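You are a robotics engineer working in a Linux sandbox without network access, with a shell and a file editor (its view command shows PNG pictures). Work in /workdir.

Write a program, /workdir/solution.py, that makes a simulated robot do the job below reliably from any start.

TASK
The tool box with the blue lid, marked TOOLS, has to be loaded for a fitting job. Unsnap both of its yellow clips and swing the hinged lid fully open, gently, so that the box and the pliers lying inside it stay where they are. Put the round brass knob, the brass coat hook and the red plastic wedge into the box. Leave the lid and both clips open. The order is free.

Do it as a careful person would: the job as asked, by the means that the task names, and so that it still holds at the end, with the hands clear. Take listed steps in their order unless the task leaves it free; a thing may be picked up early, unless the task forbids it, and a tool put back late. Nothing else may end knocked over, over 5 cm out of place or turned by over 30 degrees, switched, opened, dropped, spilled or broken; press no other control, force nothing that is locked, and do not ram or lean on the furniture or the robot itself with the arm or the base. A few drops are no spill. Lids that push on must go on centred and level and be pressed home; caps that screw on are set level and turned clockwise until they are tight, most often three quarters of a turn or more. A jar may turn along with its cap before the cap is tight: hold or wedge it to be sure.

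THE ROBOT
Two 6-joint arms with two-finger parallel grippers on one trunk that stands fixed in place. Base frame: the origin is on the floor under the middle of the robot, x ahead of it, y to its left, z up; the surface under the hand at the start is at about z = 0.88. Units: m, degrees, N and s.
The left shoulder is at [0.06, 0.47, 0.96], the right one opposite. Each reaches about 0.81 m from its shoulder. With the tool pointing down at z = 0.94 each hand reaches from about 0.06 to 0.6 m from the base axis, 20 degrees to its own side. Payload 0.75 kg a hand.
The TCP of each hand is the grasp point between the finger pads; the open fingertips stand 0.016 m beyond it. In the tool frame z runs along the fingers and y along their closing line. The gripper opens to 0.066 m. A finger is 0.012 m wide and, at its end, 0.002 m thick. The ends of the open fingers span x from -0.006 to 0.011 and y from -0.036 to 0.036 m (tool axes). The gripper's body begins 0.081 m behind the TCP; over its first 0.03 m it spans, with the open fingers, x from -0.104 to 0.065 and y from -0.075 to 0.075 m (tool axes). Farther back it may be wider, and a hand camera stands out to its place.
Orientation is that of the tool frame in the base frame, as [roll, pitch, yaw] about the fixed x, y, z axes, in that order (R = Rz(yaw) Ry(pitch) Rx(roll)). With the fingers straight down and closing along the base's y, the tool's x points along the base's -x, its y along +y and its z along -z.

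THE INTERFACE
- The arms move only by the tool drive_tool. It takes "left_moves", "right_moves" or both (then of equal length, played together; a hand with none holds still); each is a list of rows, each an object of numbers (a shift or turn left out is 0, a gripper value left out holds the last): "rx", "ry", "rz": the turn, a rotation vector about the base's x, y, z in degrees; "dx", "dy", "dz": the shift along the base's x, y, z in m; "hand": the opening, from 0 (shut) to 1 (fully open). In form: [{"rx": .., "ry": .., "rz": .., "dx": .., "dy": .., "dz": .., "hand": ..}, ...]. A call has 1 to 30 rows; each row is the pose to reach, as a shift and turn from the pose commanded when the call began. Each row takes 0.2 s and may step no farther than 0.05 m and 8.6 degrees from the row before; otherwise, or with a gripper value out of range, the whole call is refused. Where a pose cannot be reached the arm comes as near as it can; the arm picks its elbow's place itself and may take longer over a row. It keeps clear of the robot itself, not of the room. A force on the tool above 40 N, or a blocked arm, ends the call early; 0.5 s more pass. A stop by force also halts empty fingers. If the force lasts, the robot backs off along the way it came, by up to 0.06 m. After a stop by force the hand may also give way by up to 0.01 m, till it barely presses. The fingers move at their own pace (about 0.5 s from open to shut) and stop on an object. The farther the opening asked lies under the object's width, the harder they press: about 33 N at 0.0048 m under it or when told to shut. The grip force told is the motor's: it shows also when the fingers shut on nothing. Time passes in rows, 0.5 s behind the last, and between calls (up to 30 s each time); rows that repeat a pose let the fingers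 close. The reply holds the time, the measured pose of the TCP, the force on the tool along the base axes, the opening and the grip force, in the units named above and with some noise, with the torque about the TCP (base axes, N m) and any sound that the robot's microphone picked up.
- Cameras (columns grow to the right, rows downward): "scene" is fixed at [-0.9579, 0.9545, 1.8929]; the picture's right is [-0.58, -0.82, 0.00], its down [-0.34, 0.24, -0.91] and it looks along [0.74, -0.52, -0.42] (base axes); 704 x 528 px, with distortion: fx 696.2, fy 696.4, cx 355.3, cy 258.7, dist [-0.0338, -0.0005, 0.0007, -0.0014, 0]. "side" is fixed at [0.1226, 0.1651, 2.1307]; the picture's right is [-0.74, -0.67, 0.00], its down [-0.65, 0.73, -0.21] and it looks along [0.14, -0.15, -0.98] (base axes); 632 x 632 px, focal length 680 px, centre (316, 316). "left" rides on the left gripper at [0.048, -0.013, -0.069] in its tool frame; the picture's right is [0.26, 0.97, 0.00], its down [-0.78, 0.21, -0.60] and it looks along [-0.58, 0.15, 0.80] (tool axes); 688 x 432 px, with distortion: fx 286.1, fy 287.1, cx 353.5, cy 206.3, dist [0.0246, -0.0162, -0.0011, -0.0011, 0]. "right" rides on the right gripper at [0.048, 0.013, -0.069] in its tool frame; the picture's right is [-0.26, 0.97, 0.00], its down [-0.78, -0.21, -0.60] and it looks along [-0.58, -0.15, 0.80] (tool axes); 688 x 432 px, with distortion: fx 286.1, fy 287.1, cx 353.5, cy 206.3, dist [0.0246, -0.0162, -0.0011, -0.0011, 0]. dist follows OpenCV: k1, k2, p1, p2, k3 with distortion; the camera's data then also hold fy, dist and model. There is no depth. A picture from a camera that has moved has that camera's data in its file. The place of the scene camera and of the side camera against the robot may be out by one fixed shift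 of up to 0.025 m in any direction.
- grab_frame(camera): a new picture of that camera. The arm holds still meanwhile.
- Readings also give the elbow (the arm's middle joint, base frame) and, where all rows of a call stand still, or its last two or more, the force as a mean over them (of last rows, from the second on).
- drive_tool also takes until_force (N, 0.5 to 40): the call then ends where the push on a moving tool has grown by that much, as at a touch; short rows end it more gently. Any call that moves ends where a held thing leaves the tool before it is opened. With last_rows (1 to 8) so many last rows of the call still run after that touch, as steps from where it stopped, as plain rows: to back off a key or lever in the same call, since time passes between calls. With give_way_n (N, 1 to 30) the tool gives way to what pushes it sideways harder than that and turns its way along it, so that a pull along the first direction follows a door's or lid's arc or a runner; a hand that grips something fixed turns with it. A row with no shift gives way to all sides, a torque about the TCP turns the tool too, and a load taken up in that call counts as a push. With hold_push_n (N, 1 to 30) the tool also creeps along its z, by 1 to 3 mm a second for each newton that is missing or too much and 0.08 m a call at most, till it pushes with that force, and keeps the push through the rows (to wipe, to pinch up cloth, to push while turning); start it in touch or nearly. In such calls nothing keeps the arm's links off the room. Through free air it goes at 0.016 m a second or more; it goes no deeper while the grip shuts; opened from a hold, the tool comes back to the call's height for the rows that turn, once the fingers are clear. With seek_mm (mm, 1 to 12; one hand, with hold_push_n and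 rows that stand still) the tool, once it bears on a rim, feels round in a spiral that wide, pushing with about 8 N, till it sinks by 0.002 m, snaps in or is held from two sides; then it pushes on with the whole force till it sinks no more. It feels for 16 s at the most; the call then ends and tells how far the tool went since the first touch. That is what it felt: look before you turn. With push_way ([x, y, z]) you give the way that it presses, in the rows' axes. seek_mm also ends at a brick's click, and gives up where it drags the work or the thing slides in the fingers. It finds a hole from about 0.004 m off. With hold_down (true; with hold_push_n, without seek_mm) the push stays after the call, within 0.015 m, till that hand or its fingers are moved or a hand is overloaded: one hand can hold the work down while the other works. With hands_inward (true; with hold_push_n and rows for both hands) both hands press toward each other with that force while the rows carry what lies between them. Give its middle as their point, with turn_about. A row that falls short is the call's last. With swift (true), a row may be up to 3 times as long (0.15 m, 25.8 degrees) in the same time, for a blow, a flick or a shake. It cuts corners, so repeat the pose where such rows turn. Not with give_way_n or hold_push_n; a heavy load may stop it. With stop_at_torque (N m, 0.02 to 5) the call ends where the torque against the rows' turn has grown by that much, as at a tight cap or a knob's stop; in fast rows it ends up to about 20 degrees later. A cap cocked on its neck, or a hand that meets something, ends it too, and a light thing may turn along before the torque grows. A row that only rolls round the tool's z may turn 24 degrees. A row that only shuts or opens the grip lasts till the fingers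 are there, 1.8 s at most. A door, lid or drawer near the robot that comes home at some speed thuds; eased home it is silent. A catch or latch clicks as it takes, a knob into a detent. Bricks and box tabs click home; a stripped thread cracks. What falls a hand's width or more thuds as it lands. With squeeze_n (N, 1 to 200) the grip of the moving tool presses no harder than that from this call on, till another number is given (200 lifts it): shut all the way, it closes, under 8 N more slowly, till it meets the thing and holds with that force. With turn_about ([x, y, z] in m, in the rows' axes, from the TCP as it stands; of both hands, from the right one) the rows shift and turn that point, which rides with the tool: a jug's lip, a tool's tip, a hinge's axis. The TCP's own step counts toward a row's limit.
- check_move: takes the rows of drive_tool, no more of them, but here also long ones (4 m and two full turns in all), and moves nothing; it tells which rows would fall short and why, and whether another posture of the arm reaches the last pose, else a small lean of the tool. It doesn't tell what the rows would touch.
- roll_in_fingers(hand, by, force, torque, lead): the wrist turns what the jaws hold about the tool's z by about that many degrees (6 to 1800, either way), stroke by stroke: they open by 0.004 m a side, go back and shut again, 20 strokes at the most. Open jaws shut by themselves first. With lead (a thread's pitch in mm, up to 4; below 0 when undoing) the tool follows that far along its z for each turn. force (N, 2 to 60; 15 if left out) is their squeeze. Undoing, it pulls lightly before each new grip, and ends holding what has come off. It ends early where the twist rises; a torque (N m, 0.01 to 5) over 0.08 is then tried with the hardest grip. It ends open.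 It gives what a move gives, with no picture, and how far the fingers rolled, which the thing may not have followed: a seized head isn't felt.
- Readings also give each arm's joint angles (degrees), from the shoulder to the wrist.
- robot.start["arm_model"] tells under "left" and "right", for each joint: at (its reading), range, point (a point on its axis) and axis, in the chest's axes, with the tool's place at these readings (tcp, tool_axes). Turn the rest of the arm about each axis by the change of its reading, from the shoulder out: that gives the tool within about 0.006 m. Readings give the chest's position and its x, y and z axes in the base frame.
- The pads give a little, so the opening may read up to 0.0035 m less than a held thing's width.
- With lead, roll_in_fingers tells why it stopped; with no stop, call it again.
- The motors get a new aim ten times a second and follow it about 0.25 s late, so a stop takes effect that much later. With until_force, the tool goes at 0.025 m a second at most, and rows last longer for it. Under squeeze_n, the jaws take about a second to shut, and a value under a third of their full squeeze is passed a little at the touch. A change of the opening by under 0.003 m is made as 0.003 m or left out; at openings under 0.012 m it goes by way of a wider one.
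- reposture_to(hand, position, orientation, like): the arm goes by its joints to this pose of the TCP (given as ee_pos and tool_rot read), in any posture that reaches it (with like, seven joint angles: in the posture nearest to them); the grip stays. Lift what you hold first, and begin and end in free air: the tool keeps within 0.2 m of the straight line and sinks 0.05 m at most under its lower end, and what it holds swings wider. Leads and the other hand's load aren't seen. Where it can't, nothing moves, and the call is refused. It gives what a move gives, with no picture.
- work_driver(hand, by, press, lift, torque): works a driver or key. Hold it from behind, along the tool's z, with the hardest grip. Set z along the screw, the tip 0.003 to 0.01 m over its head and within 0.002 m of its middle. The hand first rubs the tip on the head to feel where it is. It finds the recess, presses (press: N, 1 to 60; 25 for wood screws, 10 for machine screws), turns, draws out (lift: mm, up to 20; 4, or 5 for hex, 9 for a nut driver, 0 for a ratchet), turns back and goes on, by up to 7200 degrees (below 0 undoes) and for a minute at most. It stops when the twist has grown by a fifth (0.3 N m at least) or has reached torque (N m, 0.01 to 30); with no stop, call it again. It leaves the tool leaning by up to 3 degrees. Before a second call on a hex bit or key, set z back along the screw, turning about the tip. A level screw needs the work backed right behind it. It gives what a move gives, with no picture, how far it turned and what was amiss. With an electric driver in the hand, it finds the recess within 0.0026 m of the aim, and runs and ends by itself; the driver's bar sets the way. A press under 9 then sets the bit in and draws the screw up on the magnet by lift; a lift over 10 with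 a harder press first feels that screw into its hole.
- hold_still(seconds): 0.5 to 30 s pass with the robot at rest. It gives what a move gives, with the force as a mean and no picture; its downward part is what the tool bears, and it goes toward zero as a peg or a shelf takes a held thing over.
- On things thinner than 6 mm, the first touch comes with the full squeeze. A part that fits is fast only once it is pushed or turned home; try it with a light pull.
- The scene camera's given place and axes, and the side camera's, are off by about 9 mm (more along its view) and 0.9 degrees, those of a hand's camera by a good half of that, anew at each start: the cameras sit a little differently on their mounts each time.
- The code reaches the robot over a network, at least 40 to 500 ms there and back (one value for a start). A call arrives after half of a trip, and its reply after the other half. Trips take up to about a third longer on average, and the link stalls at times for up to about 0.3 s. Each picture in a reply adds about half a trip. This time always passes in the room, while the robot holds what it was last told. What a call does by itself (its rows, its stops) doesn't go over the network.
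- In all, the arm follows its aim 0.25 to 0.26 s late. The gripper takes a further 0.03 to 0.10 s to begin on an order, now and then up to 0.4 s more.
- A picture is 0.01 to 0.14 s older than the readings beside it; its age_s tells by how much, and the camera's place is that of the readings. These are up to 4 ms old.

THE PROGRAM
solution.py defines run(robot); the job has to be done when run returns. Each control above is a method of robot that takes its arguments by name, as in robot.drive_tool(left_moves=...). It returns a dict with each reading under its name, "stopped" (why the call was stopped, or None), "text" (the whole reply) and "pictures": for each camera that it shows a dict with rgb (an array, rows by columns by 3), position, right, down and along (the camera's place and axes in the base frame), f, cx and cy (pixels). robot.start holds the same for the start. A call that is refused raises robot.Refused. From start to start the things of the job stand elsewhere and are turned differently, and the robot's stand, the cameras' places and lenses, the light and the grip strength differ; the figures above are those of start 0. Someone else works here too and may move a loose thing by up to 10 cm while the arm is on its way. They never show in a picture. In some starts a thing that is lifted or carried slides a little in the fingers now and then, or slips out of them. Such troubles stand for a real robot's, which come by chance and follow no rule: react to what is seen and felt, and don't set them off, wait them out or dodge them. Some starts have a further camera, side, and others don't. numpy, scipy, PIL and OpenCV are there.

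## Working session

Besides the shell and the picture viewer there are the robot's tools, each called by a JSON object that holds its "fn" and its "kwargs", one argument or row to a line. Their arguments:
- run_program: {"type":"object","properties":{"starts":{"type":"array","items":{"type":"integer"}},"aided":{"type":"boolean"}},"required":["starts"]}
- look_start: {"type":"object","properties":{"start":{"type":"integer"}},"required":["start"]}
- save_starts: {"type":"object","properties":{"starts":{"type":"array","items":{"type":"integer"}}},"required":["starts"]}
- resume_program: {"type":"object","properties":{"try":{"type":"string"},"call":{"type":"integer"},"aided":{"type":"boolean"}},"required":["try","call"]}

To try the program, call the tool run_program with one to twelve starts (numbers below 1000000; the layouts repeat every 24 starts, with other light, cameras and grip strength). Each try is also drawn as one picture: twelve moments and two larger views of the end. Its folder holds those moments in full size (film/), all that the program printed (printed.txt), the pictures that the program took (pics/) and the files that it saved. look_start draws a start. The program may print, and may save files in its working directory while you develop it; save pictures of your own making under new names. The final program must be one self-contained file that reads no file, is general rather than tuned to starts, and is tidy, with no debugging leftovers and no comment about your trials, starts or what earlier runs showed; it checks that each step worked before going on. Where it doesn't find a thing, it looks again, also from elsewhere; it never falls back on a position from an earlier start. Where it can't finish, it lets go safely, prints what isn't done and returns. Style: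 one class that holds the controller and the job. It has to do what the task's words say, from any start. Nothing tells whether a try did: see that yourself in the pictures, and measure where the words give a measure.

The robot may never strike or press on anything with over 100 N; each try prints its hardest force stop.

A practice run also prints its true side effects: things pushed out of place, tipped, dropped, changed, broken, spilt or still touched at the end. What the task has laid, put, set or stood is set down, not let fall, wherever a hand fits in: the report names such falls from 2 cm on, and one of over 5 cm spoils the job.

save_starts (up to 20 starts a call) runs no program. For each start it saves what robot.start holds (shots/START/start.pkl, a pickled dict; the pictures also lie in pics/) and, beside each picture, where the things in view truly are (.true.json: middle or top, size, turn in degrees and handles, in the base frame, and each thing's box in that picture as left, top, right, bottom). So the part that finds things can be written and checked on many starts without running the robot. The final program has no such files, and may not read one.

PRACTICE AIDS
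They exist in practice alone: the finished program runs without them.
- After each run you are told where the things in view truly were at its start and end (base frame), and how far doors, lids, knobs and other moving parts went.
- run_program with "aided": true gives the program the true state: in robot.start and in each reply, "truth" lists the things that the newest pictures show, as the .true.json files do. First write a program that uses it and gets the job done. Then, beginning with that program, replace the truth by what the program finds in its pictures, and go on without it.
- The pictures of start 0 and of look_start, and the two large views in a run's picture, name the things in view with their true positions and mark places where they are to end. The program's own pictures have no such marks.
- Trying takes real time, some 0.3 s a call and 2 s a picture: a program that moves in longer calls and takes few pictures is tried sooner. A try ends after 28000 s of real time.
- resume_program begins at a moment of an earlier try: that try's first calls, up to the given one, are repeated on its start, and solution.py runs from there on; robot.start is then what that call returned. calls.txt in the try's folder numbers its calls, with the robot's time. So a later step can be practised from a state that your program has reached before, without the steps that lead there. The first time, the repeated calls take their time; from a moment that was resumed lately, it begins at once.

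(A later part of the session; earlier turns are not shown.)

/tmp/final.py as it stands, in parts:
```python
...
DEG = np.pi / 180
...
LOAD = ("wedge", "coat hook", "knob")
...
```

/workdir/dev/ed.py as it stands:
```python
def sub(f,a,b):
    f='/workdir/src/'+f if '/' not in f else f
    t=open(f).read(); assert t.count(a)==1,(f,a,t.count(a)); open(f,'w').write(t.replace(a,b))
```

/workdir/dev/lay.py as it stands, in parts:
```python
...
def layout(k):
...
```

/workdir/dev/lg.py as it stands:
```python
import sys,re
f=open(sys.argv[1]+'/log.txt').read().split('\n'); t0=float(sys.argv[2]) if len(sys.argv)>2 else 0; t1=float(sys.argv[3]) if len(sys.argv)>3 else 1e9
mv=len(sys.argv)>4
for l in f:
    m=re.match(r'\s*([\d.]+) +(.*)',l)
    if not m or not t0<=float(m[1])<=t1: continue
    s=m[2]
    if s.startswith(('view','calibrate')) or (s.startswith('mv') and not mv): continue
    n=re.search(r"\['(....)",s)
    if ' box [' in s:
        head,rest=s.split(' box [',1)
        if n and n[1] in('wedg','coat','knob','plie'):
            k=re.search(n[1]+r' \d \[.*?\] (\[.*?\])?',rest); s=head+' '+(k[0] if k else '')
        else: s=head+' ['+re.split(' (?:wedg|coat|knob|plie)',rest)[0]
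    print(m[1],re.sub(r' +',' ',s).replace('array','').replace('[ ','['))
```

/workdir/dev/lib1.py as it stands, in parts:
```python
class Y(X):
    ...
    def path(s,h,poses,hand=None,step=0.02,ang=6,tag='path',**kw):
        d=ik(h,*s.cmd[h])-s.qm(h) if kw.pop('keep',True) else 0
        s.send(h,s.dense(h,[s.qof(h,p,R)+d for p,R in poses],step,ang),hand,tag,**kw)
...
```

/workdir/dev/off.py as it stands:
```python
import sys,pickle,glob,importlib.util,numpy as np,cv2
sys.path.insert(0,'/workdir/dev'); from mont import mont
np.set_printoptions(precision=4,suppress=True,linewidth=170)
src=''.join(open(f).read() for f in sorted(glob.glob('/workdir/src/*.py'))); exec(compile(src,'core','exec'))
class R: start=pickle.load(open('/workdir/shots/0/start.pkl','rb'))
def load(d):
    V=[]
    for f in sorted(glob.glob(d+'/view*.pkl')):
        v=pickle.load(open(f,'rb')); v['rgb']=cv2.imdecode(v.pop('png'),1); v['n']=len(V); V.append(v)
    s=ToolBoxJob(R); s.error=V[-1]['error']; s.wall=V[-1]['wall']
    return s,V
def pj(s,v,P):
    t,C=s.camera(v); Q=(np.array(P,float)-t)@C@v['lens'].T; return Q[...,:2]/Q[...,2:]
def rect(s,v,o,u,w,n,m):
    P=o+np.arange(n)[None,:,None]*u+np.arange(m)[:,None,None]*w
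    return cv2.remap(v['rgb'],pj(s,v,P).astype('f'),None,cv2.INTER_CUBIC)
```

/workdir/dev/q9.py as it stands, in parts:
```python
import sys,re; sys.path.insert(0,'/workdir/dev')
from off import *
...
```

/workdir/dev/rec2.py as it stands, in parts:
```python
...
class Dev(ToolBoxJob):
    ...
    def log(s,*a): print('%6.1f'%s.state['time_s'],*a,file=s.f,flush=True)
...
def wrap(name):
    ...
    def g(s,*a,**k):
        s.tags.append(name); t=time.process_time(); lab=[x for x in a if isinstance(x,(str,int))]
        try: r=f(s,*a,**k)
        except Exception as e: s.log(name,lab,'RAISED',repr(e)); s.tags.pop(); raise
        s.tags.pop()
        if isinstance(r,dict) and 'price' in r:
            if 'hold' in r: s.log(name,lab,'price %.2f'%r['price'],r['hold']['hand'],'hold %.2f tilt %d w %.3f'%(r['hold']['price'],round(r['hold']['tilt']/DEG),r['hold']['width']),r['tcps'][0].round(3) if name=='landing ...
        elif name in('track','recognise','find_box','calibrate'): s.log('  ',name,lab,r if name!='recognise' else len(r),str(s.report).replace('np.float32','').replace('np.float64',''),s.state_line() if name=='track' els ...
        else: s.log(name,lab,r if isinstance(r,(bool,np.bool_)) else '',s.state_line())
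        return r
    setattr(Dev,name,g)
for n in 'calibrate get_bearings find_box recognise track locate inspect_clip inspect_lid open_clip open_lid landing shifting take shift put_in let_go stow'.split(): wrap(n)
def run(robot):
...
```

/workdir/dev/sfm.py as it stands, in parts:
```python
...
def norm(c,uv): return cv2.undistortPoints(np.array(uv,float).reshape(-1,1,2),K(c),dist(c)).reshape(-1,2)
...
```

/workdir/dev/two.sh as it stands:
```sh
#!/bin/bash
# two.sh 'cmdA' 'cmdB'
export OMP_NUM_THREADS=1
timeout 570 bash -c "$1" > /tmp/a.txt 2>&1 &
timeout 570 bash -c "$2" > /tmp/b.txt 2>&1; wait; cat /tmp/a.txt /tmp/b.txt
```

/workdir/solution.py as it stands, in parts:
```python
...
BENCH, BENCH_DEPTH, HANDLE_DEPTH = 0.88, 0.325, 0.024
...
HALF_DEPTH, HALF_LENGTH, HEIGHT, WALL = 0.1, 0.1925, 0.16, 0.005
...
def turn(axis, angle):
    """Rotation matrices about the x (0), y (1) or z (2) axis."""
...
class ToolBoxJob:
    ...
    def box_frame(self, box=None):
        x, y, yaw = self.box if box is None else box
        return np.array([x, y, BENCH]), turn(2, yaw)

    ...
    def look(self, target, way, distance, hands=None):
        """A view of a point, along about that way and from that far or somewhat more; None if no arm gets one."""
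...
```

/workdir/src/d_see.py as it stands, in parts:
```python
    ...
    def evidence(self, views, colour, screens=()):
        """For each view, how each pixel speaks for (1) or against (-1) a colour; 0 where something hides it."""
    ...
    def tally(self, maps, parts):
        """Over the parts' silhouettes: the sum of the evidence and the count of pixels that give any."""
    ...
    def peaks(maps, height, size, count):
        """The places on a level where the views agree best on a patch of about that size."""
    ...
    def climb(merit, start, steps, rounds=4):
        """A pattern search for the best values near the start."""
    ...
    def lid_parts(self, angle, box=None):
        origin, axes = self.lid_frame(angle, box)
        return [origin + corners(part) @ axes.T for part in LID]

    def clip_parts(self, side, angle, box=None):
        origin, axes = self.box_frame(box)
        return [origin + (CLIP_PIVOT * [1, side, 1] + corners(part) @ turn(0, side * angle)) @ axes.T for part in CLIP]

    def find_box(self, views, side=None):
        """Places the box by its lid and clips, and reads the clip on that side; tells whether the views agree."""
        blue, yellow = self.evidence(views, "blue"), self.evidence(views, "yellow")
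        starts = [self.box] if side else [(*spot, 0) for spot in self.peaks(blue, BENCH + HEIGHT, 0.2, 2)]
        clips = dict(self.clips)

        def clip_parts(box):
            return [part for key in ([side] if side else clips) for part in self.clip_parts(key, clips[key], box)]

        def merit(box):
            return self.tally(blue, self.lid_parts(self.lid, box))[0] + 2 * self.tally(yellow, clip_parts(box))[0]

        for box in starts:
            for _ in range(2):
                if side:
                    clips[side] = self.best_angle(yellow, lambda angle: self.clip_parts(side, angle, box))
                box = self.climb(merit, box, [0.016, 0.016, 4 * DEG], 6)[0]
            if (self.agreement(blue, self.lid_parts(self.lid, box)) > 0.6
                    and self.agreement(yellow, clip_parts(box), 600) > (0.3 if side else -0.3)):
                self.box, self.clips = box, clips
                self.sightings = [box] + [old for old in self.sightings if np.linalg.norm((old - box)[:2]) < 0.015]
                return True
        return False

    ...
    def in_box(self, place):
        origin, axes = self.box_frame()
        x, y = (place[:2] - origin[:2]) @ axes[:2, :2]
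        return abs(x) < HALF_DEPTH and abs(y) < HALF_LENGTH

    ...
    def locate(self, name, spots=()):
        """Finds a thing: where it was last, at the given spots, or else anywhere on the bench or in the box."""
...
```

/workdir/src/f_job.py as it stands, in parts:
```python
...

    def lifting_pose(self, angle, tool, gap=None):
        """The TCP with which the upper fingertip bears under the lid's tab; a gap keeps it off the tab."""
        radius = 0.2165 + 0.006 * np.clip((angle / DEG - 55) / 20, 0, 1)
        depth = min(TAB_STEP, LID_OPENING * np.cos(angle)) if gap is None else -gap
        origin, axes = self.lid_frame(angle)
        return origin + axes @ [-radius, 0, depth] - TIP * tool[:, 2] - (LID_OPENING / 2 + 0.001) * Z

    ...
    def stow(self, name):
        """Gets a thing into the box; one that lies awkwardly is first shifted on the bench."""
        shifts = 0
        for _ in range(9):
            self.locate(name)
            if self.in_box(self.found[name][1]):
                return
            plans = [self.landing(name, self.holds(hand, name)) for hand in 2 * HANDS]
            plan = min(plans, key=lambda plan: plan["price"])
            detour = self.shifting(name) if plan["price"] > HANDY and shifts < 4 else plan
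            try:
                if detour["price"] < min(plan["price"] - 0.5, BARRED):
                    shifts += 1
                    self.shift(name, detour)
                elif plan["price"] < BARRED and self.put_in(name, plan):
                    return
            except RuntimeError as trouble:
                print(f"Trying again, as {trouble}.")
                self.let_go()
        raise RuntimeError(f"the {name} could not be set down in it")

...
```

```bash
cd /workdir; python3 - <<'E'
import sys; sys.path.insert(0,'/workdir/dev')
from ed import sub
sub('d_see.py','''        starts = [self.box] if side else [(*spot, 0) for spot in self.peaks(blue, BENCH + HEIGHT, 0.2, 2)]
''','''        starts = [self.box] if self.sightings else [(*spot, 0) for spot in self.peaks(blue, BENCH + HEIGHT, 0.2, 2)]
''')
sub('f_job.py','''    def lifting_pose(self''','''    def inspect_box(self):
        """Looks whether the open box still stands where it did; if not, what lies in it has gone along."""
        before, (origin, axes) = self.box, self.box_frame()
        contents = {name: found for name, found in self.found.items() if self.in_box(found[1])}
        for distance in (0.2, 0.2, 0.3):
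            view = self.look(origin + axes @ [-0.04, 0, HEIGHT], axes @ [0.8, 0, -1], distance)
            if view and self.find_box([view]):
                if np.linalg.norm((self.box - before) * [1, 1, 0.15]) < 0.009:
                    self.box = before
                for name, (rest, place) in contents.items():
                    self.found[name] = rest, self.box + turn(2, self.box[2] - before[2]) @ (place - before)
                return
        raise RuntimeError("the box could not be seen")

    def lifting_pose(self''')
sub('f_job.py','''        for _ in range(9):
            self.locate(name)
''','''        for _ in range(9):
            self.inspect_box()
            self.locate(name)
''')
s=open('dev/rec2.py').read()
s=s.replace("        elif name in('track'","        elif name=='find_box': s.log('   find_box',lab,r,s.box.round(4) if s.box is not None else None)\n        elif name in('track'").replace("inspect_clip inspect_lid","inspect_clip inspect_box inspect_lid")
open('dev/rec2.py','w').write(s)
E
cat src/*.py dev/rec2.py > solution.py; python3 -c "import solution"
```

```text
(no output)
```

{"fn": "run_program", "kwargs": {
  "starts": [309,315,319,324,332,351]
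}}

```text
start 309: the program ran to its end; ended at 362 s after 178 calls; force stops 0; side effects: none; picture: runs/022_start309/film.png
truly, at the start (base frame, m): tool box left latch middle [0.291, 0.217, 1.006], turned to 0.0 degrees (shut 0.0, open 90.0); tool box right latch middle [0.291, -0.023, 1.006], turned to 0.0 degrees (shut 0.0, open 90.0); tool box lid middle [0.408, 0.097, 1.048], turned to -0.0 degrees (shut 0.0, open 100.0); cabinet knob middle [0.41, -0.226, 0.892], turned 78.0 degrees; tool box middle [0.41, 0.097, 0.96], turned -90.0 degrees; coat hook middle [0.363, 0.393, 0.887], turned 177.0 degrees; levelling wedge middle [0.549, -0.295, 0.887], turned -10.0 degrees; parts cup middle [0.37, -0.51, 0.92], turned -90.0 degrees; screw cup middle [0.37, 0.657, 0.92], turned -90.0 degrees; small door bumper middle [0.641, 0.528, 1.259], turned 86.0 degrees; large angle bracket middle [0.633, -0.351, 1.102], turned -172.0 degrees; large angle bracket middle [0.635, -0.315, 1.102], turned 9.0 degrees; large wire connector middle [0.642, 0.337, 1.2], turned 101.0 degrees; medium wire connector drawer middle [0.667, 0.432, 1.202], slid to 0.0 (shut 0.0, open 0.111); medium metric fluted dowel drawer middle [0.667, 0.432, 1.1], slid to -0.0 (shut 0.0, open 0.111); small metric wire connector drawer middle [0.667, -0.428, 1.1], slid to 0.0 (shut 0.0, open 0.111)
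truly, at the end (base frame, m): tool box left latch middle [0.295, 0.224, 1.0], turned to 90.0 degrees (shut 0.0, open 90.0); tool box right latch middle [0.294, -0.028, 1.0], turned to 90.0 degrees (shut 0.0, open 90.0); tool box lid middle [0.544, 0.098, 1.143], turned to 100.0 degrees (shut 0.0, open 100.0); cabinet knob middle [0.45, -0.02, 0.897], turned 84.0 degrees; tool box middle [0.413, 0.098, 0.96], turned -90.0 degrees; coat hook middle [0.408, 0.234, 0.892], turned -92.0 degrees; levelling wedge middle [0.467, 0.058, 0.892], turned 75.0 degrees; pliers middle [0.405, 0.097, 0.893], turned -91.0 degrees; parts cup middle [0.37, -0.51, 0.92], turned -90.0 degrees; screw cup middle [0.37, 0.657, 0.92], turned -90.0 degrees; small door bumper middle [0.641, 0.528, 1.259], turned 86.0 degrees; large angle bracket middle [0.635, -0.315, 1.102], turned 9.0 degrees; large angle bracket middle [0.633, -0.351, 1.102], turned -172.0 degrees; large wire connector middle [0.642, 0.337, 1.2], turned 101.0 degrees; medium wire connector drawer middle [0.667, 0.432, 1.202], slid to 0.0 (shut 0.0, open 0.111); medium metric fluted dowel drawer middle [0.667, 0.432, 1.1], slid to -0.0 (shut 0.0, open 0.111)
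truly, parts that move: tool box left latch turns from 0 (shut) to 90 (open) degrees: 0 at the start, 0 to 90 on the way, 90 at the end; tool box right latch turns from 0 (shut) to 90 (open) degrees: 0 at the start, 0 to 90 on the way, 90 at the end; tool box lid turns from 0 (shut) to 100 (open) degrees: -0 at the start, -0 to 100 on the way, 100 at the end; medium wire connector drawer slides from 0 (shut) to 111 (open) mm: 0 at the start, 0 to 0 on the way, 0 at the end; medium metric fluted dowel drawer slides from 0 (shut) to 111 (open) mm: -0 at the start, -0 to -0 on the way, -0 at the end; small metric wire connector drawer slides from 0 (shut) to 111 (open) mm: 0 at the start, 0 to 0 on the way, 0 at the end; small wire connector drawer slides from 0 (shut) to 111 (open) mm: 0 at the start, 0 to 0 on the way, 0 at the end; small door bumper drawer slides from 0 (shut) to 111 (open) mm: -0 at the start, -0 to -0 on the way, -0 at the end
The box is open and loaded.

start 315: the program ran to its end; ended at 431 s after 195 calls; force stops 0; side effects: none; picture: runs/022_start315/film.png
truly, at the start (base frame, m): tool box left latch middle [0.252, 0.17, 1.006], turned to 0.0 degrees (shut 0.0, open 90.0); tool box right latch middle [0.252, -0.07, 1.006], turned to 0.0 degrees (shut 0.0, open 90.0); tool box lid middle [0.369, 0.05, 1.048], turned to -0.0 degrees (shut 0.0, open 100.0); cabinet knob middle [0.278, -0.258, 0.892], turned 71.0 degrees; tool box middle [0.371, 0.05, 0.96], turned -90.0 degrees; coat hook middle [0.444, 0.376, 0.887], turned -96.0 degrees; levelling wedge middle [0.536, -0.366, 0.887], turned 155.0 degrees; parts cup middle [0.37, -0.51, 0.92], turned -90.0 degrees; screw cup middle [0.331, 0.61, 0.92], turned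 -90.0 degrees; medium door bumper middle [0.619, 0.416, 1.26], turned -100.0 degrees; large metric door bumper middle [0.625, -0.502, 1.027], turned -81.0 degrees; large angle bracket middle [0.635, -0.315, 1.102], turned 9.0 degrees; medium loose tenon middle [0.636, 0.41, 1.025], turned -176.0 degrees; medium wire connector drawer middle [0.667, 0.432, 1.202], slid to 0.0 (shut 0.0, open 0.111); medium metric fluted dowel drawer middle [0.667, 0.432, 1.1], slid to -0.0 (shut 0.0, open 0.111); small metric wire connector drawer middle [0.667, -0.428, 1.1], slid to 0.0 (shut 0.0, open 0.111)
truly, at the end (base frame, m): tool box left latch middle [0.254, 0.179, 1.0], turned to 90.0 degrees (shut 0.0, open 90.0); tool box right latch middle [0.252, -0.073, 1.0], turned to 90.0 degrees (shut 0.0, open 90.0); tool box lid middle [0.502, 0.051, 1.143], turned to 100.0 degrees (shut 0.0, open 100.0); cabinet knob middle [0.412, -0.071, 0.897], turned -104.0 degrees; tool box middle [0.372, 0.052, 0.96], turned -90.0 degrees; coat hook middle [0.37, 0.184, 0.892], turned 87.0 degrees; levelling wedge middle [0.333, -0.065, 0.892], turned 122.0 degrees; pliers middle [0.364, 0.052, 0.893], turned -90.0 degrees; parts cup middle [0.37, -0.51, 0.92], turned -90.0 degrees; screw cup middle [0.331, 0.61, 0.92], turned -90.0 degrees; medium door bumper middle [0.619, 0.416, 1.26], turned -100.0 degrees; large metric door bumper middle [0.625, -0.502, 1.027], turned -81.0 degrees; large angle bracket middle [0.635, -0.315, 1.102], turned 9.0 degrees; medium loose tenon middle [0.636, 0.41, 1.025], turned -176.0 degrees; small metric wire connector drawer middle [0.667, -0.428, 1.1], slid to 0.0 (shut 0.0, open 0.111); large metric wire connector drawer middle [0.667, -0.524, 1.1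], slid to 0.0 (shut 0.0, open 0.111)
truly, parts that move: tool box left latch turns from 0 (shut) to 90 (open) degrees: 0 at the start, 0 to 90 on the way, 90 at the end; tool box right latch turns from 0 (shut) to 90 (open) degrees: 0 at the start, 0 to 90 on the way, 90 at the end; tool box lid turns from 0 (shut) to 100 (open) degrees: -0 at the start, -0 to 100 on the way, 100 at the end; medium wire connector drawer slides from 0 (shut) to 111 (open) mm: 0 at the start, 0 to 0 on the way, 0 at the end; medium metric fluted dowel drawer slides from 0 (shut) to 111 (open) mm: -0 at the start, -0 to -0 on the way, -0 at the end; small metric wire connector drawer slides from 0 (shut) to 111 (open) mm: 0 at the start, 0 to 0 on the way, 0 at the end; small wire connector drawer slides from 0 (shut) to 111 (open) mm: 0 at the start, 0 to 0 on the way, 0 at the end; small door bumper drawer slides from 0 (shut) to 111 (open) mm: -0 at the start, -0 to -0 on the way, -0 at the end
The box is open and loaded.

start 319: the program ran to its end; ended at 314 s after 161 calls; force stops 0; side effects: none; picture: runs/022_start319/film.png
truly, at the start (base frame, m): tool box left latch middle [0.291, 0.214, 1.006], turned to 0.0 degrees (shut 0.0, open 90.0); tool box right latch middle [0.291, -0.026, 1.006], turned to 0.0 degrees (shut 0.0, open 90.0); tool box lid middle [0.408, 0.094, 1.048], turned to -0.0 degrees (shut 0.0, open 100.0); cabinet knob middle [0.44, -0.215, 0.892], turned -141.0 degrees; tool box middle [0.41, 0.094, 0.96], turned -90.0 degrees; coat hook middle [0.303, 0.406, 0.887], turned 174.0 degrees; levelling wedge middle [0.371, -0.304, 0.887], turned 13.0 degrees; parts cup middle [0.37, -0.51, 0.92], turned -90.0 degrees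; screw cup middle [0.37, 0.654, 0.92], turned -90.0 degrees; large angle bracket middle [0.635, -0.315, 1.102], turned 9.0 degrees; medium wire connector drawer middle [0.667, 0.432, 1.202], slid to 0.0 (shut 0.0, open 0.111); medium metric fluted dowel drawer middle [0.667, 0.432, 1.1], slid to -0.0 (shut 0.0, open 0.111); small metric wire connector drawer middle [0.667, -0.428, 1.1], slid to 0.0 (shut 0.0, open 0.111); small wire connector drawer middle [0.667, 0.528, 1.202], slid to 0.0 (shut 0.0, open 0.111); large metric wire connector drawer middle [0.667, -0.524, 1.1], slid to 0.0 (shut 0.0, open 0.111); small metric fluted dowel drawer middle [0.667, 0.528, 1.1], slid to 0.0 (shut 0.0, open 0.111)
truly, at the end (base frame, m): tool box left latch middle [0.292, 0.219, 1.0], turned to 90.0 degrees (shut 0.0, open 90.0); tool box right latch middle [0.292, -0.033, 1.0], turned to 90.0 degrees (shut 0.0, open 90.0); tool box lid middle [0.541, 0.093, 1.143], turned to 100.0 degrees (shut 0.0, open 100.0); cabinet knob middle [0.467, 0.064, 0.897], turned -166.0 degrees; tool box middle [0.41, 0.093, 0.96], turned -90.0 degrees; coat hook middle [0.41, 0.225, 0.892], turned 87.0 degrees; levelling wedge middle [0.458, -0.013, 0.892], turned 87.0 degrees; pliers middle [0.403, 0.092, 0.893], turned -90.0 degrees; parts cup middle [0.37, -0.51, 0.92], turned -90.0 degrees; screw cup middle [0.37, 0.654, 0.92], turned -90.0 degrees; large angle bracket middle [0.635, -0.315, 1.102], turned 9.0 degrees; medium wire connector drawer middle [0.667, 0.432, 1.202], slid to 0.0 (shut 0.0, open 0.111); medium metric fluted dowel drawer middle [0.667, 0.432, 1.1], slid to -0.0 (shut 0.0, open 0.111); small wire connector drawer middle [0.667, 0.528, 1.202], slid to 0.0 (shut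 0.0, open 0.111); small metric wire connector drawer middle [0.667, -0.428, 1.1], slid to 0.0 (shut 0.0, open 0.111); large metric wire connector drawer middle [0.667, -0.524, 1.1], slid to 0.0 (shut 0.0, open 0.111)
truly, parts that move: tool box left latch turns from 0 (shut) to 90 (open) degrees: 0 at the start, 0 to 90 on the way, 90 at the end; tool box right latch turns from 0 (shut) to 90 (open) degrees: 0 at the start, 0 to 90 on the way, 90 at the end; tool box lid turns from 0 (shut) to 100 (open) degrees: -0 at the start, -0 to 100 on the way, 100 at the end; medium wire connector drawer slides from 0 (shut) to 111 (open) mm: 0 at the start, 0 to 0 on the way, 0 at the end; medium metric fluted dowel drawer slides from 0 (shut) to 111 (open) mm: -0 at the start, -0 to -0 on the way, -0 at the end; small metric wire connector drawer slides from 0 (shut) to 111 (open) mm: 0 at the start, 0 to 0 on the way, 0 at the end; small wire connector drawer slides from 0 (shut) to 111 (open) mm: 0 at the start, 0 to 0 on the way, 0 at the end; large metric wire connector drawer slides from 0 (shut) to 111 (open) mm: 0 at the start, 0 to 0 on the way, 0 at the end
The box is open and loaded.

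start 324: the program ran to its end; ended at 343 s after 170 calls; force stops 0; side effects: none; picture: runs/022_start324/film.png
truly, at the start (base frame, m): tool box left latch middle [0.291, -0.004, 1.006], turned to 0.0 degrees (shut 0.0, open 90.0); tool box right latch middle [0.291, -0.244, 1.006], turned to 0.0 degrees (shut 0.0, open 90.0); tool box lid middle [0.408, -0.124, 1.048], turned to -0.0 degrees (shut 0.0, open 100.0); cabinet knob middle [0.31, -0.404, 0.892], turned -6.0 degrees; tool box middle [0.41, -0.124, 0.96], turned -90.0 degrees; coat hook middle [0.422, 0.301, 0.887], turned 81.0 degrees; levelling wedge middle [0.396, -0.486, 0.887], turned 26.0 degrees; screw cup middle [0.37, 0.436, 0.92], turned -90.0 degrees; parts cup middle [0.37, -0.61, 0.92], turned -90.0 degrees; large angle bracket middle [0.635, -0.415, 1.102], turned 9.0 degrees; small angle bracket middle [0.617, -0.316, 1.098], turned -86.0 degrees; small wire connector drawer middle [0.667, 0.428, 1.202], slid to 0.0 (shut 0.0, open 0.111); large angle bracket drawer middle [0.667, -0.432, 1.1], slid to 0.0 (shut 0.0, open 0.111); tiny wire connector drawer middle [0.667, 0.524, 1.202], slid to 0.0 (shut 0.0, open 0.111); small metric fluted dowel drawer middle [0.667, 0.428, 1.1], slid to 0.0 (shut 0.0, open 0.111); small metric wire connector drawer middle [0.667, -0.528, 1.1], slid to 0.0 (shut 0.0, open 0.111)
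truly, at the end (base frame, m): tool box left latch middle [0.29, -0.001, 1.0], turned to 90.0 degrees (shut 0.0, open 90.0); tool box right latch middle [0.292, -0.253, 1.0], turned to 90.0 degrees (shut 0.0, open 90.0); tool box lid middle [0.538, -0.125, 1.143], turned to 98.5 degrees (shut 0.0, open 100.0); cabinet knob middle [0.383, 0.013, 0.897], turned 60.0 degrees; tool box middle [0.41, -0.126, 0.96], turned -89.0 degrees; coat hook middle [0.452, -0.004, 0.892], turned 61.0 degrees; levelling wedge middle [0.35, -0.234, 0.892], turned 87.0 degrees; pliers middle [0.402, -0.127, 0.893], turned -89.0 degrees; screw cup middle [0.37, 0.436, 0.92], turned -90.0 degrees; parts cup middle [0.37, -0.61, 0.92], turned -90.0 degrees; large angle bracket middle [0.635, -0.415, 1.102], turned 9.0 degrees; small angle bracket middle [0.617, -0.316, 1.098], turned -86.0 degrees; large angle bracket drawer middle [0.667, -0.432, 1.1], slid to 0.0 (shut 0.0, open 0.111); small metric wire connector drawer middle [0.667, -0.528, 1.1], slid to 0.0 (shut 0.0, open 0.111); small wire connector drawer middle [0.667, 0.428, 1.202], slid to 0.0 (shut 0.0, open 0.111); tiny wire connector drawer middle [0.667, 0.524, 1.202], slid to 0.0 (shut 0.0, open 0.111)
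truly, parts that move: tool box left latch turns from 0 (shut) to 90 (open) degrees: 0 at the start, 0 to 90 on the way, 90 at the end; tool box right latch turns from 0 (shut) to 90 (open) degrees: 0 at the start, 0 to 90 on the way, 90 at the end; tool box lid turns from 0 (shut) to 100 (open) degrees: -0 at the start, -0 to 98.5 on the way, 98.5 at the end; small wire connector drawer slides from 0 (shut) to 111 (open) mm: 0 at the start, 0 to 0 on the way, 0 at the end; large angle bracket drawer slides from 0 (shut) to 111 (open) mm: 0 at the start, 0 to 0 on the way, 0 at the end; tiny wire connector drawer slides from 0 (shut) to 111 (open) mm: 0 at the start, 0 to 0 on the way, 0 at the end; small metric fluted dowel drawer slides from 0 (shut) to 111 (open) mm: 0 at the start, 0 to 0 on the way, 0 at the end; small metric wire connector drawer slides from 0 (shut) to 111 (open) mm: 0 at the start, 0 to 0 on the way, 0 at the end
Trying again, as a move was stopped in row 1 (right hand): the held thing left the tool; the commanded pose is now the measured one.
The box is open and loaded.

start 332: the program ran to its end; ended at 315 s after 168 calls; force stops 0; side effects: none; picture: runs/022_start332/film.png
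truly, at the start (base frame, m): tool box left latch middle [0.291, 0.038, 1.006], turned to 0.0 degrees (shut 0.0, open 90.0); tool box right latch middle [0.291, -0.202, 1.006], turned to 0.0 degrees (shut 0.0, open 90.0); tool box lid middle [0.408, -0.082, 1.048], turned to -0.0 degrees (shut 0.0, open 100.0); cabinet knob middle [0.348, -0.475, 0.892], turned -146.0 degrees; tool box middle [0.41, -0.082, 0.96], turned -90.0 degrees; coat hook middle [0.396, 0.209, 0.887], turned 168.0 degrees; levelling wedge middle [0.447, -0.393, 0.887], turned 111.0 degrees; screw cup middle [0.37, 0.478, 0.92], turned -90.0 degrees; parts cup middle [0.37, -0.71, 0.92], turned -90.0 degrees; tiny wire connector drawer middle [0.667, 0.424, 1.202], slid to 0.0 (shut 0.0, open 0.111); small angle bracket drawer middle [0.667, -0.436, 1.1], slid to 0.0 (shut 0.0, open 0.111); tiny metric fluted dowel drawer middle [0.667, 0.424, 1.1], slid to 0.0 (shut 0.0, open 0.111); large angle bracket drawer middle [0.667, -0.532, 1.1], slid to 0.0 (shut 0.0, open 0.111); tiny door bumper drawer middle [0.667, 0.424, 1.268], slid to 0.0 (shut 0.0, open 0.111); small metric wall anchor drawer middle [0.667, -0.436, 1.034], slid to -0.0 (shut 0.0, open 0.111); tiny loose tenon drawer middle [0.667, 0.424, 1.034], slid to 0.0 (shut 0.0, open 0.111)
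truly, at the end (base frame, m): tool box left latch middle [0.291, 0.044, 1.0], turned to 90.0 degrees (shut 0.0, open 90.0); tool box right latch middle [0.292, -0.209, 1.0], turned to 90.0 degrees (shut 0.0, open 90.0); tool box lid middle [0.541, -0.082, 1.143], turned to 100.0 degrees (shut 0.0, open 100.0); cabinet knob middle [0.406, -0.211, 0.897], turned -73.0 degrees; tool box middle [0.411, -0.082, 0.96], turned -90.0 degrees; coat hook middle [0.419, 0.04, 0.892], turned -154.0 degrees; levelling wedge middle [0.463, -0.208, 0.892], turned -85.0 degrees; pliers middle [0.403, -0.083, 0.893], turned -90.0 degrees; screw cup middle [0.37, 0.478, 0.92], turned -90.0 degrees; parts cup middle [0.37, -0.71, 0.92], turned -90.0 degrees; small angle bracket drawer middle [0.667, -0.436, 1.1], slid to 0.0 (shut 0.0, open 0.111); large angle bracket drawer middle [0.667, -0.532, 1.1], slid to 0.0 (shut 0.0, open 0.111); tiny wire connector drawer middle [0.667, 0.424, 1.202], slid to 0.0 (shut 0.0, open 0.111); tiny metric fluted dowel drawer middle [0.667, 0.424, 1.1], slid to 0.0 (shut 0.0, open 0.111); small metric wall anchor drawer middle [0.667, -0.436, 1.034], slid to -0.0 (shut 0.0, open 0.111); large metric wall anchor drawer middle [0.667, -0.532, 1.034], slid to -0.0 (shut 0.0, open 0.111)
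truly, parts that move: tool box left latch turns from 0 (shut) to 90 (open) degrees: 0 at the start, 0 to 90 on the way, 90 at the end; tool box right latch turns from 0 (shut) to 90 (open) degrees: 0 at the start, 0 to 90 on the way, 90 at the end; tool box lid turns from 0 (shut) to 100 (open) degrees: -0 at the start, -0 to 100 on the way, 100 at the end; tiny wire connector drawer slides from 0 (shut) to 111 (open) mm: 0 at the start, 0 to 0 on the way, 0 at the end; small angle bracket drawer slides from 0 (shut) to 111 (open) mm: 0 at the start, 0 to 0 on the way, 0 at the end; tiny metric fluted dowel drawer slides from 0 (shut) to 111 (open) mm: 0 at the start, 0 to 0 on the way, 0 at the end; large angle bracket drawer slides from 0 (shut) to 111 (open) mm: 0 at the start, 0 to 0 on the way, 0 at the end; tiny door bumper drawer slides from 0 (shut) to 111 (open) mm: 0 at the start, 0 to 0 on the way, 0 at the end
The box is open and loaded.

start 351: the program ran to its end; ended at 331 s after 172 calls; force stops 0; side effects: none; picture: runs/022_start351/film.png
truly, at the start (base frame, m): tool box left latch middle [0.291, 0.209, 1.006], turned to 0.0 degrees (shut 0.0, open 90.0); tool box right latch middle [0.291, -0.031, 1.006], turned to 0.0 degrees (shut 0.0, open 90.0); tool box lid middle [0.408, 0.089, 1.048], turned to -0.0 degrees (shut 0.0, open 100.0); cabinet knob middle [0.4, -0.189, 0.892], turned -77.0 degrees; tool box middle [0.41, 0.089, 0.96], turned -90.0 degrees; coat hook middle [0.304, 0.416, 0.887], turned 167.0 degrees; levelling wedge middle [0.392, -0.322, 0.887], turned 162.0 degrees; parts cup middle [0.37, -0.51, 0.92], turned -90.0 degrees; screw cup middle [0.37, 0.649, 0.92], turned -90.0 degrees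; large angle bracket middle [0.635, -0.315, 1.102], turned 9.0 degrees; medium wire connector drawer middle [0.667, 0.432, 1.202], slid to 0.0 (shut 0.0, open 0.111); medium metric fluted dowel drawer middle [0.667, 0.432, 1.1], slid to -0.0 (shut 0.0, open 0.111); small wire connector drawer middle [0.667, 0.528, 1.202], slid to 0.0 (shut 0.0, open 0.111); small metric wire connector drawer middle [0.667, -0.428, 1.1], slid to 0.0 (shut 0.0, open 0.111); small metric fluted dowel drawer middle [0.667, 0.528, 1.1], slid to 0.0 (shut 0.0, open 0.111); large metric wire connector drawer middle [0.667, -0.524, 1.1], slid to 0.0 (shut 0.0, open 0.111)
truly, at the end (base frame, m): tool box left latch middle [0.295, 0.218, 1.0], turned to 90.0 degrees (shut 0.0, open 90.0); tool box right latch middle [0.294, -0.034, 1.0], turned to 90.0 degrees (shut 0.0, open 90.0); tool box lid middle [0.543, 0.09, 1.143], turned to 99.3 degrees (shut 0.0, open 100.0); cabinet knob middle [0.471, 0.045, 0.897], turned -101.0 degrees; tool box middle [0.413, 0.091, 0.96], turned -90.0 degrees; coat hook middle [0.408, 0.222, 0.892], turned 85.0 degrees; levelling wedge middle [0.46, -0.027, 0.892], turned 75.0 degrees; pliers middle [0.406, 0.09, 0.893], turned -90.0 degrees; parts cup middle [0.37, -0.51, 0.92], turned -90.0 degrees; screw cup middle [0.37, 0.649, 0.92], turned -90.0 degrees; medium wire connector drawer middle [0.667, 0.432, 1.202], slid to 0.0 (shut 0.0, open 0.111); medium metric fluted dowel drawer middle [0.667, 0.432, 1.1], slid to -0.0 (shut 0.0, open 0.111); small wire connector drawer middle [0.667, 0.528, 1.202], slid to 0.0 (shut 0.0, open 0.111); large angle bracket middle [0.635, -0.315, 1.102], turned 9.0 degrees; small metric fluted dowel drawer middle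 [0.667, 0.528, 1.1], slid to 0.0 (shut 0.0, open 0.111); small metric wire connector drawer middle [0.667, -0.428, 1.1], slid to 0.0 (shut 0.0, open 0.111)
truly, parts that move: tool box left latch turns from 0 (shut) to 90 (open) degrees: 0 at the start, 0 to 90 on the way, 90 at the end; tool box right latch turns from 0 (shut) to 90 (open) degrees: 0 at the start, 0 to 90 on the way, 90 at the end; tool box lid turns from 0 (shut) to 100 (open) degrees: -0 at the start, -0 to 99.3 on the way, 99.3 at the end; medium wire connector drawer slides from 0 (shut) to 111 (open) mm: 0 at the start, 0 to 0 on the way, 0 at the end; medium metric fluted dowel drawer slides from 0 (shut) to 111 (open) mm: -0 at the start, -0 to -0 on the way, -0 at the end; small wire connector drawer slides from 0 (shut) to 111 (open) mm: 0 at the start, 0 to 0 on the way, 0 at the end; small metric wire connector drawer slides from 0 (shut) to 111 (open) mm: 0 at the start, 0 to 0 on the way, 0 at the end; small metric fluted dowel drawer slides from 0 (shut) to 111 (open) mm: 0 at the start, 0 to 0 on the way, 0 at the end
The box is open and loaded.
```

```bash
cd /workdir; python3 - <<'E'
import glob,re,numpy as np
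for d in sorted(glob.glob('runs/022_*')):
    L=open(d+'/log.txt').read().split('\n'); out=[]; ref=None
    for l in L:
        if ' open_lid [' in l and 'box [' in l: ref=np.array(re.search(r'box \[(.*?)\]',l)[1].split(),float); lid=re.search(r'ang \[.*?(\d+)\]',l)[1]
        if ref is not None and 'find_box' in l:
            b=np.array(re.findall(r'\[(.*?)\]',l)[-1].split(),float); out.append((('' if 'True' in l else 'F'),((b-ref)*[1000,1000,57.3]).round(0).astype(int).tolist()))
    print(d[5:],ref,lid,out)
E
t=$(grep "RAISED" runs/022_start324/log.txt | head -1 | awk '{print int($1)}'); python3 dev/lg.py runs/022_start324 $((t-16)) $((t+30)) 1 | cut -c1-170
```

```text
022_start309 [0.415 0.095 0.007] 95 [('', [-2, 2, -1]), ('', [-1, 3, -1]), ('', [-1, 3, -1]), ('', [-1, 3, -1]), ('', [-2, 2, -1])]
022_start315 [ 0.371  0.05  -0.005] 100 [('', [-3, 1, 0]), ('', [-3, -1, 0]), ('', [-4, 2, 0]), ('', [-4, 0, 0]), ('', [-2, 1, 0])]
022_start319 [0.415 0.095 0.011] 96 [('', [-2, -2, 0]), ('', [-1, -3, -1]), ('', [-2, -3, 0]), ('', [-1, -1, 0])]
022_start324 [ 0.401 -0.128  0.007] 104 [('', [0, -5, 0]), ('', [-14, -6, -1]), ('', [0, -5, 0]), ('', [-10, -1, -1])]
022_start332 [ 0.411 -0.085  0.007] 101 [('', [-2, 2, 0]), ('', [-2, 2, 0]), ('', [-2, 1, -1]), ('', [-2, 2, 0])]
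022_start351 [ 0.413  0.089 -0.   ] 104 [('', [-2, 3, 0]), ('', [-2, 1, 1]), ('', [-2, 2, 0]), ('', [-11, -1, -3])]
255.4 mv r take [0.383 -0.494 0.9147] err [0.5 0.1 -0.3] F [2.2, -0.3, 6.6] w 0.066 q [-1, 6, 112, -5, 71, -26] 
255.4 track ['right', 'wedge'] True ('wedge', 0, 0.78, 26715) [0.387 -0.134 -0.01 ] ang [89, 90, 104] []
257.2 mv r take [0.3803 -0.4948 0.8968] err [0.7 1. -0.5] F [3.2, 0.6, 8.0] w 0.066 q [-2, 7, 115, -5, 67, -26] 
258.9 mv r take [0.3797 -0.4953 0.8959] err [0.1 0.5 -1.4] F [-3.7, 1.0, 6.1] w 0.0409 q [-2, 7, 115, -5, 67, -26] 
258.9 take ['wedge'] wedg 0 [0.389 -0.491] 
260.6 mv r put_in [0.3878 -0.4902 0.9362] err [1.2 2.1 -5.4] F [0.8, -0.3, -9.8] w 0.0409 q [-1, 5, 109, -4, 76, -26] 
264.9 mv r put_in [0.4071 -0.217 1.1027] err [-4.2 0.2 2.3] F [-17.6, -13.0, -12.0] w 0.0409 q [35, 20, 54, 2, 111, -61] 
265.8 mv r put_in [0.4127 -0.2162 1.1003] err [1.4 1. -0.2] F [-18.9, -13.6, -15.1] w 0.0409 q [35, 21, 53, 1, 111, -61] 
268.8 mv r put_in [0.3665 -0.2483 0.9528] err [2.6 0.4 -5.2] F [17.5, 12.9, 1.1] w 0.0409 q [36, 22, 84, 0, 97, -61] 
270.0 mv r put_in [0.3651 -0.2491 0.9493] err [0. 0. 0.] F [-0.9, -0.8, -1.4] w 0.0 q [36, 22, 85, 0, 97, -61] ['stopped in row 1 (right hand): the held thing left the to
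270.0 put_in ['wedge'] RAISED RuntimeError('a move was stopped in row 1 (right hand): the held thing left the tool; the commanded pose is now the measured one')
271.1 mv r let_go [0.3651 -0.2491 0.9494] err [0. 0. 0.1] F [-2.5, -1.0, -2.8] w 0.012 q [36, 22, 85, 0, 97, -61] 
272.3 mv r let_go [0.3651 -0.2491 0.9494] err [0. 0. 0.1] F [-2.8, -1.6, -1.9] w 0.024 q [36, 22, 85, 0, 97, -61] 
273.2 mv r let_go [0.3651 -0.2491 0.9495] err [0. 0. 0.1] F [-2.7, -1.0, -2.6] w 0.024 q [36, 22, 85, 0, 97, -61] 
274.3 mv r let_go [0.3649 -0.2492 0.9497] err [-0.2 -0.1 0.3] F [2.5, 1.2, 1.0] w 0.0659 q [36, 22, 85, 0, 97, -61] 
274.3 let_go [] [0.387 -0.134 -0.01 ] ang [89, 90, 104] []
277.8 mv r inspect_box [0.2242 -0.1679 1.1943] err [1.5 2.8 -2.1] F [3.0, 13.7, 9.6] w 0.0659 q [83, -10, 84, -39, 96, -24] 
277.8 find_box [] True [0.4011 -0.1334 0.0048]
277.8 inspect_box [] [0.401 -0.133 0.005] ang [89, 90, 104] []
283.0 mv r locate [0.3679 -0.2308 1.0126] err [0.9 0.4 0.3] F [0.3, 1.4, 4.6] w 0.0659 q [37, 10, 87, 1, 89, 49] 
283.0 recognise ['wedge'] 1 ('wedge', 0, 0.94, 12165) 
285.0 mv r locate [0.3542 -0.2375 1.0258] err [1.6 0.5 -0.3] F [-14.5, -9.6, -7.0] w 0.0659 q [37, 13, 81, 3, 100, 34] 
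285.0 recognise ['wedge'] 0 ('wedge', 0, 0.94, 8828) 
285.0 locate ['wedge'] wedg 0 [0.343 -0.238] 
285.0 stow ['wedge'] wedg 0 [0.343 -0.238] 
288.8 mv r inspect_box [0.2199 -0.1421 1.1873] err [-0.3 2.2 -3.3] F [1.4, 1.1, -8.8] w 0.0659 q [84, 0, 74, -40, 104, 14] 
288.8 find_box [] True [0.3911 -0.1289 -0.017 ]
288.8 inspect_box [] [0.391 -0.129 -0.017] ang [89, 90, 104] []
292.5 mv r locate [0.2711 -0.4143 0.9935] err [-3.8 -2.3 1. ] F [9.9, 4.4, 4.8] w 0.0659 q [18, -29, 131, -4, 74, 0] 
292.5 recognise ['knob'] 0 ('knob', 0, 0.73, 1796) 
292.5 locate ['knob'] knob 0 [0.3 -0.409] 
292.5 landing ['knob'] price 0.23 right hold 0.18 tilt 25 w 0.018 [0.397 -0.259 0.918] 8.2s
292.5 landing ['knob'] price 0.23 right hold 0.18 tilt 25 w 0.018 [0.382 0.007 0.918] 6.9s
```

```bash
cd /workdir; cat > dev/r8.py <<'E'
from p1 import *
ims=[]
for d in sorted(glob.glob('runs/022_*'))[int(sys.argv[1])::2]:
    s,V=load(d); W=[v for v in V if v['tag']=='inspect_box']; ref=W[0]['box']
    for v in W:
        s.lid=v['lid']; s.clips=v['clips']; s.white=v['white']; s.box=ref
        blue,yellow=s.evidence([v],'blue'),s.evidence([v],'yellow')
        cp=lambda b:[p for k in(1,-1) for p in s.clip_parts(k,s.clips[k],b)]
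        def fit(lid,w,free=False):
            if free:
                m=lambda x: s.tally(blue,s.lid_parts(x[3]-(x[0]-ref[0])/0.2,x[:3]))[0]+w*s.tally(yellow,cp(x[:3]))[0]
                x=np.r_[ref,lid]
                for _ in range(2): x=s.climb(m,x,[0.016,0.016,4*DEG,4*DEG],6)[0]
                return ((x[:3]-ref)*[1000,1000,57.3]).round().astype(int).tolist()+[round((x[3]-(x[0]-ref[0])/0.2)/DEG)]
            m=lambda x: s.tally(blue,s.lid_parts(lid,x))[0]+w*s.tally(yellow,cp(x))[0]
            x=ref
            for _ in range(2): x=s.climb(m,x,[0.016,0.016,4*DEG],6)[0]
            return ((x-ref)*[1000,1000,57.3]).round().astype(int).tolist()
        print(d[10:],v['n'],v['hand'][0],round(s.lid/DEG),[s.tally(yellow,s.clip_parts(k,s.clips[k],ref))[1] for k in(1,-1)],'was',fit(s.lid,2),'100',fit(100*DEG,2),'w8',fit(s.lid,8),'free',fit(s.lid,4,True),flush=True)
E
dev/two.sh 'python3 dev/r8.py 0' 'python3 dev/r8.py 1'; cat dev/q6.py
```

```text
tart309 29 l 95 [np.float64(3336.0), np.float64(1277.0)] was [-2, 2, -1] 100 [-3, -1, -2] w8 [-2, 2, -1] free [-2, 1, -1, 98]
tart309 34 l 95 [np.float64(0.0), np.float64(0.0)] was [-1, 2, -1] 100 [-2, -3, 0] w8 [-1, 2, -1] free [-1, -2, 0, 96]
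tart309 39 l 95 [np.float64(0.0), np.float64(309.0)] was [0, 0, -1] 100 [0, 2, -2] w8 [-2, 0, -1] free [-1, 2, -2, 98]
tart309 41 l 95 [np.float64(3585.0), np.float64(0.0)] was [0, 3, -1] 100 [0, 3, -1] w8 [0, 3, -1] free [0, 3, -1, 97]
tart309 46 l 95 [np.float64(0.0), np.float64(1213.0)] was [-2, 2, -1] 100 [-2, 0, -1] w8 [-3, 2, 0] free [-2, 0, -1, 98]
tart319 29 l 96 [np.float64(3414.0), np.float64(1238.0)] was [-2, -2, -1] 100 [-2, -3, -1] w8 [-1, -1, 0] free [-2, -2, -1, 98]
tart319 34 l 96 [np.float64(291.0), np.float64(1254.0)] was [-1, -4, -1] 100 [0, -4, -1] w8 [0, -4, -1] free [0, -4, -1, 93]
tart319 39 l 96 [np.float64(3277.0), np.float64(1211.0)] was [-1, -3, -1] 100 [-2, -5, -1] w8 [-1, -3, -1] free [-1, -3, -1, 97]
tart319 44 l 96 [np.float64(3478.0), np.float64(1216.0)] was [-1, -2, 0] 100 [-2, -4, -1] w8 [-1, -3, 0] free [-1, -2, -1, 97]
tart332 29 r 101 [np.float64(1455.0), np.float64(0.0)] was [-2, 2, -1] 100 [-2, 2, -1] w8 [-1, 4, 1] free [-1, 4, 1, 92]
tart332 34 r 101 [np.float64(0.0), np.float64(2837.0)] was [-2, 2, 0] 100 [-2, 2, 0] w8 [-2, 2, 1] free [-2, 2, 1, 98]
tart332 39 r 101 [np.float64(1430.0), np.float64(0.0)] was [-2, 1, -1] 100 [-2, 0, -1] w8 [-1, 2, 0] free [-3, 0, -1, 98]
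tart332 44 r 101 [np.float64(1515.0), np.float64(0.0)] was [-2, 1, -1] 100 [-2, 1, -1] w8 [0, 2, 0] free [0, 2, 0, 99]
tart315 29 l 100 [np.float64(0.0), np.float64(0.0)] was [-3, 0, 0] 100 [-3, 0, 0] w8 [-3, 0, 0] free [-5, 1, 0, 101]
tart315 33 l 100 [np.float64(0.0), np.float64(1428.0)] was [-3, 0, 1] 100 [-3, 0, 1] w8 [-2, 2, 1] free [-1, -2, 0, 103]
tart315 38 l 100 [np.float64(0.0), np.float64(0.0)] was [-4, 1, 0] 100 [-4, 1, 0] w8 [-4, 1, 0] free [-4, 1, 0, 100]
tart315 43 l 100 [np.float64(0.0), np.float64(543.0)] was [-3, 1, 0] 100 [-3, 1, 0] w8 [-3, 3, 0] free [-2, 0, 0, 102]
tart315 45 l 100 [np.float64(3380.0), np.float64(1219.0)] was [-1, -1, 0] 100 [-1, -1, 0] w8 [-1, 0, 0] free [-1, 0, 0, 99]
tart324 30 r 104 [np.float64(1268.0), np.float64(0.0)] was [0, -7, -1] 100 [-6, -11, -3] w8 [0, -8, -1] free [0, -8, -1, 107]
tart324 35 r 104 [np.float64(0.0), np.float64(0.0)] was [-14, -6, -1] 100 [-15, -14, -1] w8 [-14, -6, -1] free [-14, -1, -1, 108]
tart324 39 r 104 [np.float64(1303.0), np.float64(0.0)] was [0, -4, 0] 100 [-3, -9, -1] w8 [-2, -9, -1] free [-1, -7, -1, 107]
tart324 42 r 104 [np.float64(0.0), np.float64(0.0)] was [-8, -5, 0] 100 [-8, 0, -1] w8 [-12, 4, -2] free [-14, 2, -2, 108]
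tart351 29 l 104 [np.float64(3442.0), np.float64(1336.0)] was [-1, 3, 0] 100 [-1, 4, 0] w8 [0, 4, 0] free [0, 5, 1, 99]
tart351 34 l 104 [np.float64(0.0), np.float64(1400.0)] was [-2, 2, 1] 100 [-2, 4, 1] w8 [-1, 3, 1] free [0, 1, 1, 103]
tart351 39 l 104 [np.float64(3300.0), np.float64(1356.0)] was [-1, 2, 0] 100 [-1, 3, 0] w8 [0, 3, 0] free [-1, 3, 0, 100]
tart351 41 l 104 [np.float64(1180.0), np.float64(0.0)] was [-10, 0, -3] 100 [-3, 4, 0] w8 [-8, 1, -2] free [-3, 4, 0, 102]
import sys; sys.path.insert(0,'/workdir/dev')
from off import *
ims=[]
for a in sys.argv[1:]:
    d,tag,k=a.split(':'); s,V=load('runs/'+d); v=V[int(k)] if not tag else [v for v in V if v['tag']==tag][int(k)]
    s.box=v['box']; s.found=v['found']; s.lid=v['lid']; s.clips=v['clips']; im=v['rgb'].copy(); im=(255*(im/255.)**0.7).astype('u1')
    for n,(r,p) in s.found.items():
        m=s.silhouette(v,s.thing_parts(n,r,p)); cv2.drawContours(im,cv2.findContours(m,cv2.RETR_LIST,cv2.CHAIN_APPROX_NONE)[0],-1,(0,255,0),1)
    cv2.putText(im,f"{d} {v['n']} {v['tag']} {v['time']}",(5,15),0,0.5,(255,255,0)); ims.append(im)
if len(ims)%2: ims.append(ims[0]*0)
cv2.imwrite('dev/m1.png',np.vstack([np.hstack(ims[i:i+2]) for i in range(0,len(ims),2)])[...,::-1])
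```

```bash
cd /workdir; cat > dev/mv.py <<'E'
from lay import *
import re
for d in sorted(sum((glob.glob(f'runs/{p}_*') for p in sys.argv[1:]),[])):
    k=int(d.split('start')[1])%24; s,T=layout(k); L=open(d+'/log.txt').read().split('\n'); out=[]
    for n in LOAD:
        l=[l for l in L if f" take ['{n}']" in l and 'RAISED' not in l]
        if not l: out.append((n,'never')); continue
        p=np.array(re.search(n[:4]+r' \d \[(.*?)\]',l[0])[1].split(),float); e=np.linalg.norm(p-s.found[n][1][:2])
        if e>0.014: out.append((n,((p-s.found[n][1][:2])*1000).round()))
    ev=[l.split()[0]+' '+l.split()[1]+' '+l.split('RAISED')[1][14:90] for l in L if 'RAISED' in l]
    if out or ev: print(d[5:],out,ev[:2])
E
python3 dev/mv.py 017 018 020 021 022
```

```text
017_start0 [] ["241.1 locate 'the wedge was not found')", "241.1 stow 'the wedge was not found')"]
017_start12 [] ["169.2 put_in 'a move was stopped in row 1 (left hand): the force on the tool passed its l"]
017_start16 [] ["273.2 locate 'the coat hook was not found')", "273.2 stow 'the coat hook was not found')"]
017_start19 [] ["255.3 stow 'the coat hook could not be set down in it')", "374.9 stow 'the coat hook could not be set down in it')"]
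017_start9 [] ["158.8 open_lid 'the lid is not fully open')"]
018_start38 [] ["193.0 put_in 'a move was stopped in row 4 (left hand): the held thing left the tool; the "]
018_start40 [('wedge', array([13.,  8.]))] []
021_start213 [] ["272.1 put_in 'a move was stopped in row 4 (right hand): the force on the tool passed its ", "323.8 put_in 'a move was stopped in row 4 (right hand): the force on the tool passed its "]
021_start294 [] ["180.4 put_in 'a move was stopped in row 6 (left hand): the held thing left the tool; the "]
022_start324 [] ["270.0 put_in 'a move was stopped in row 1 (right hand): the held thing left the tool; the"]
```

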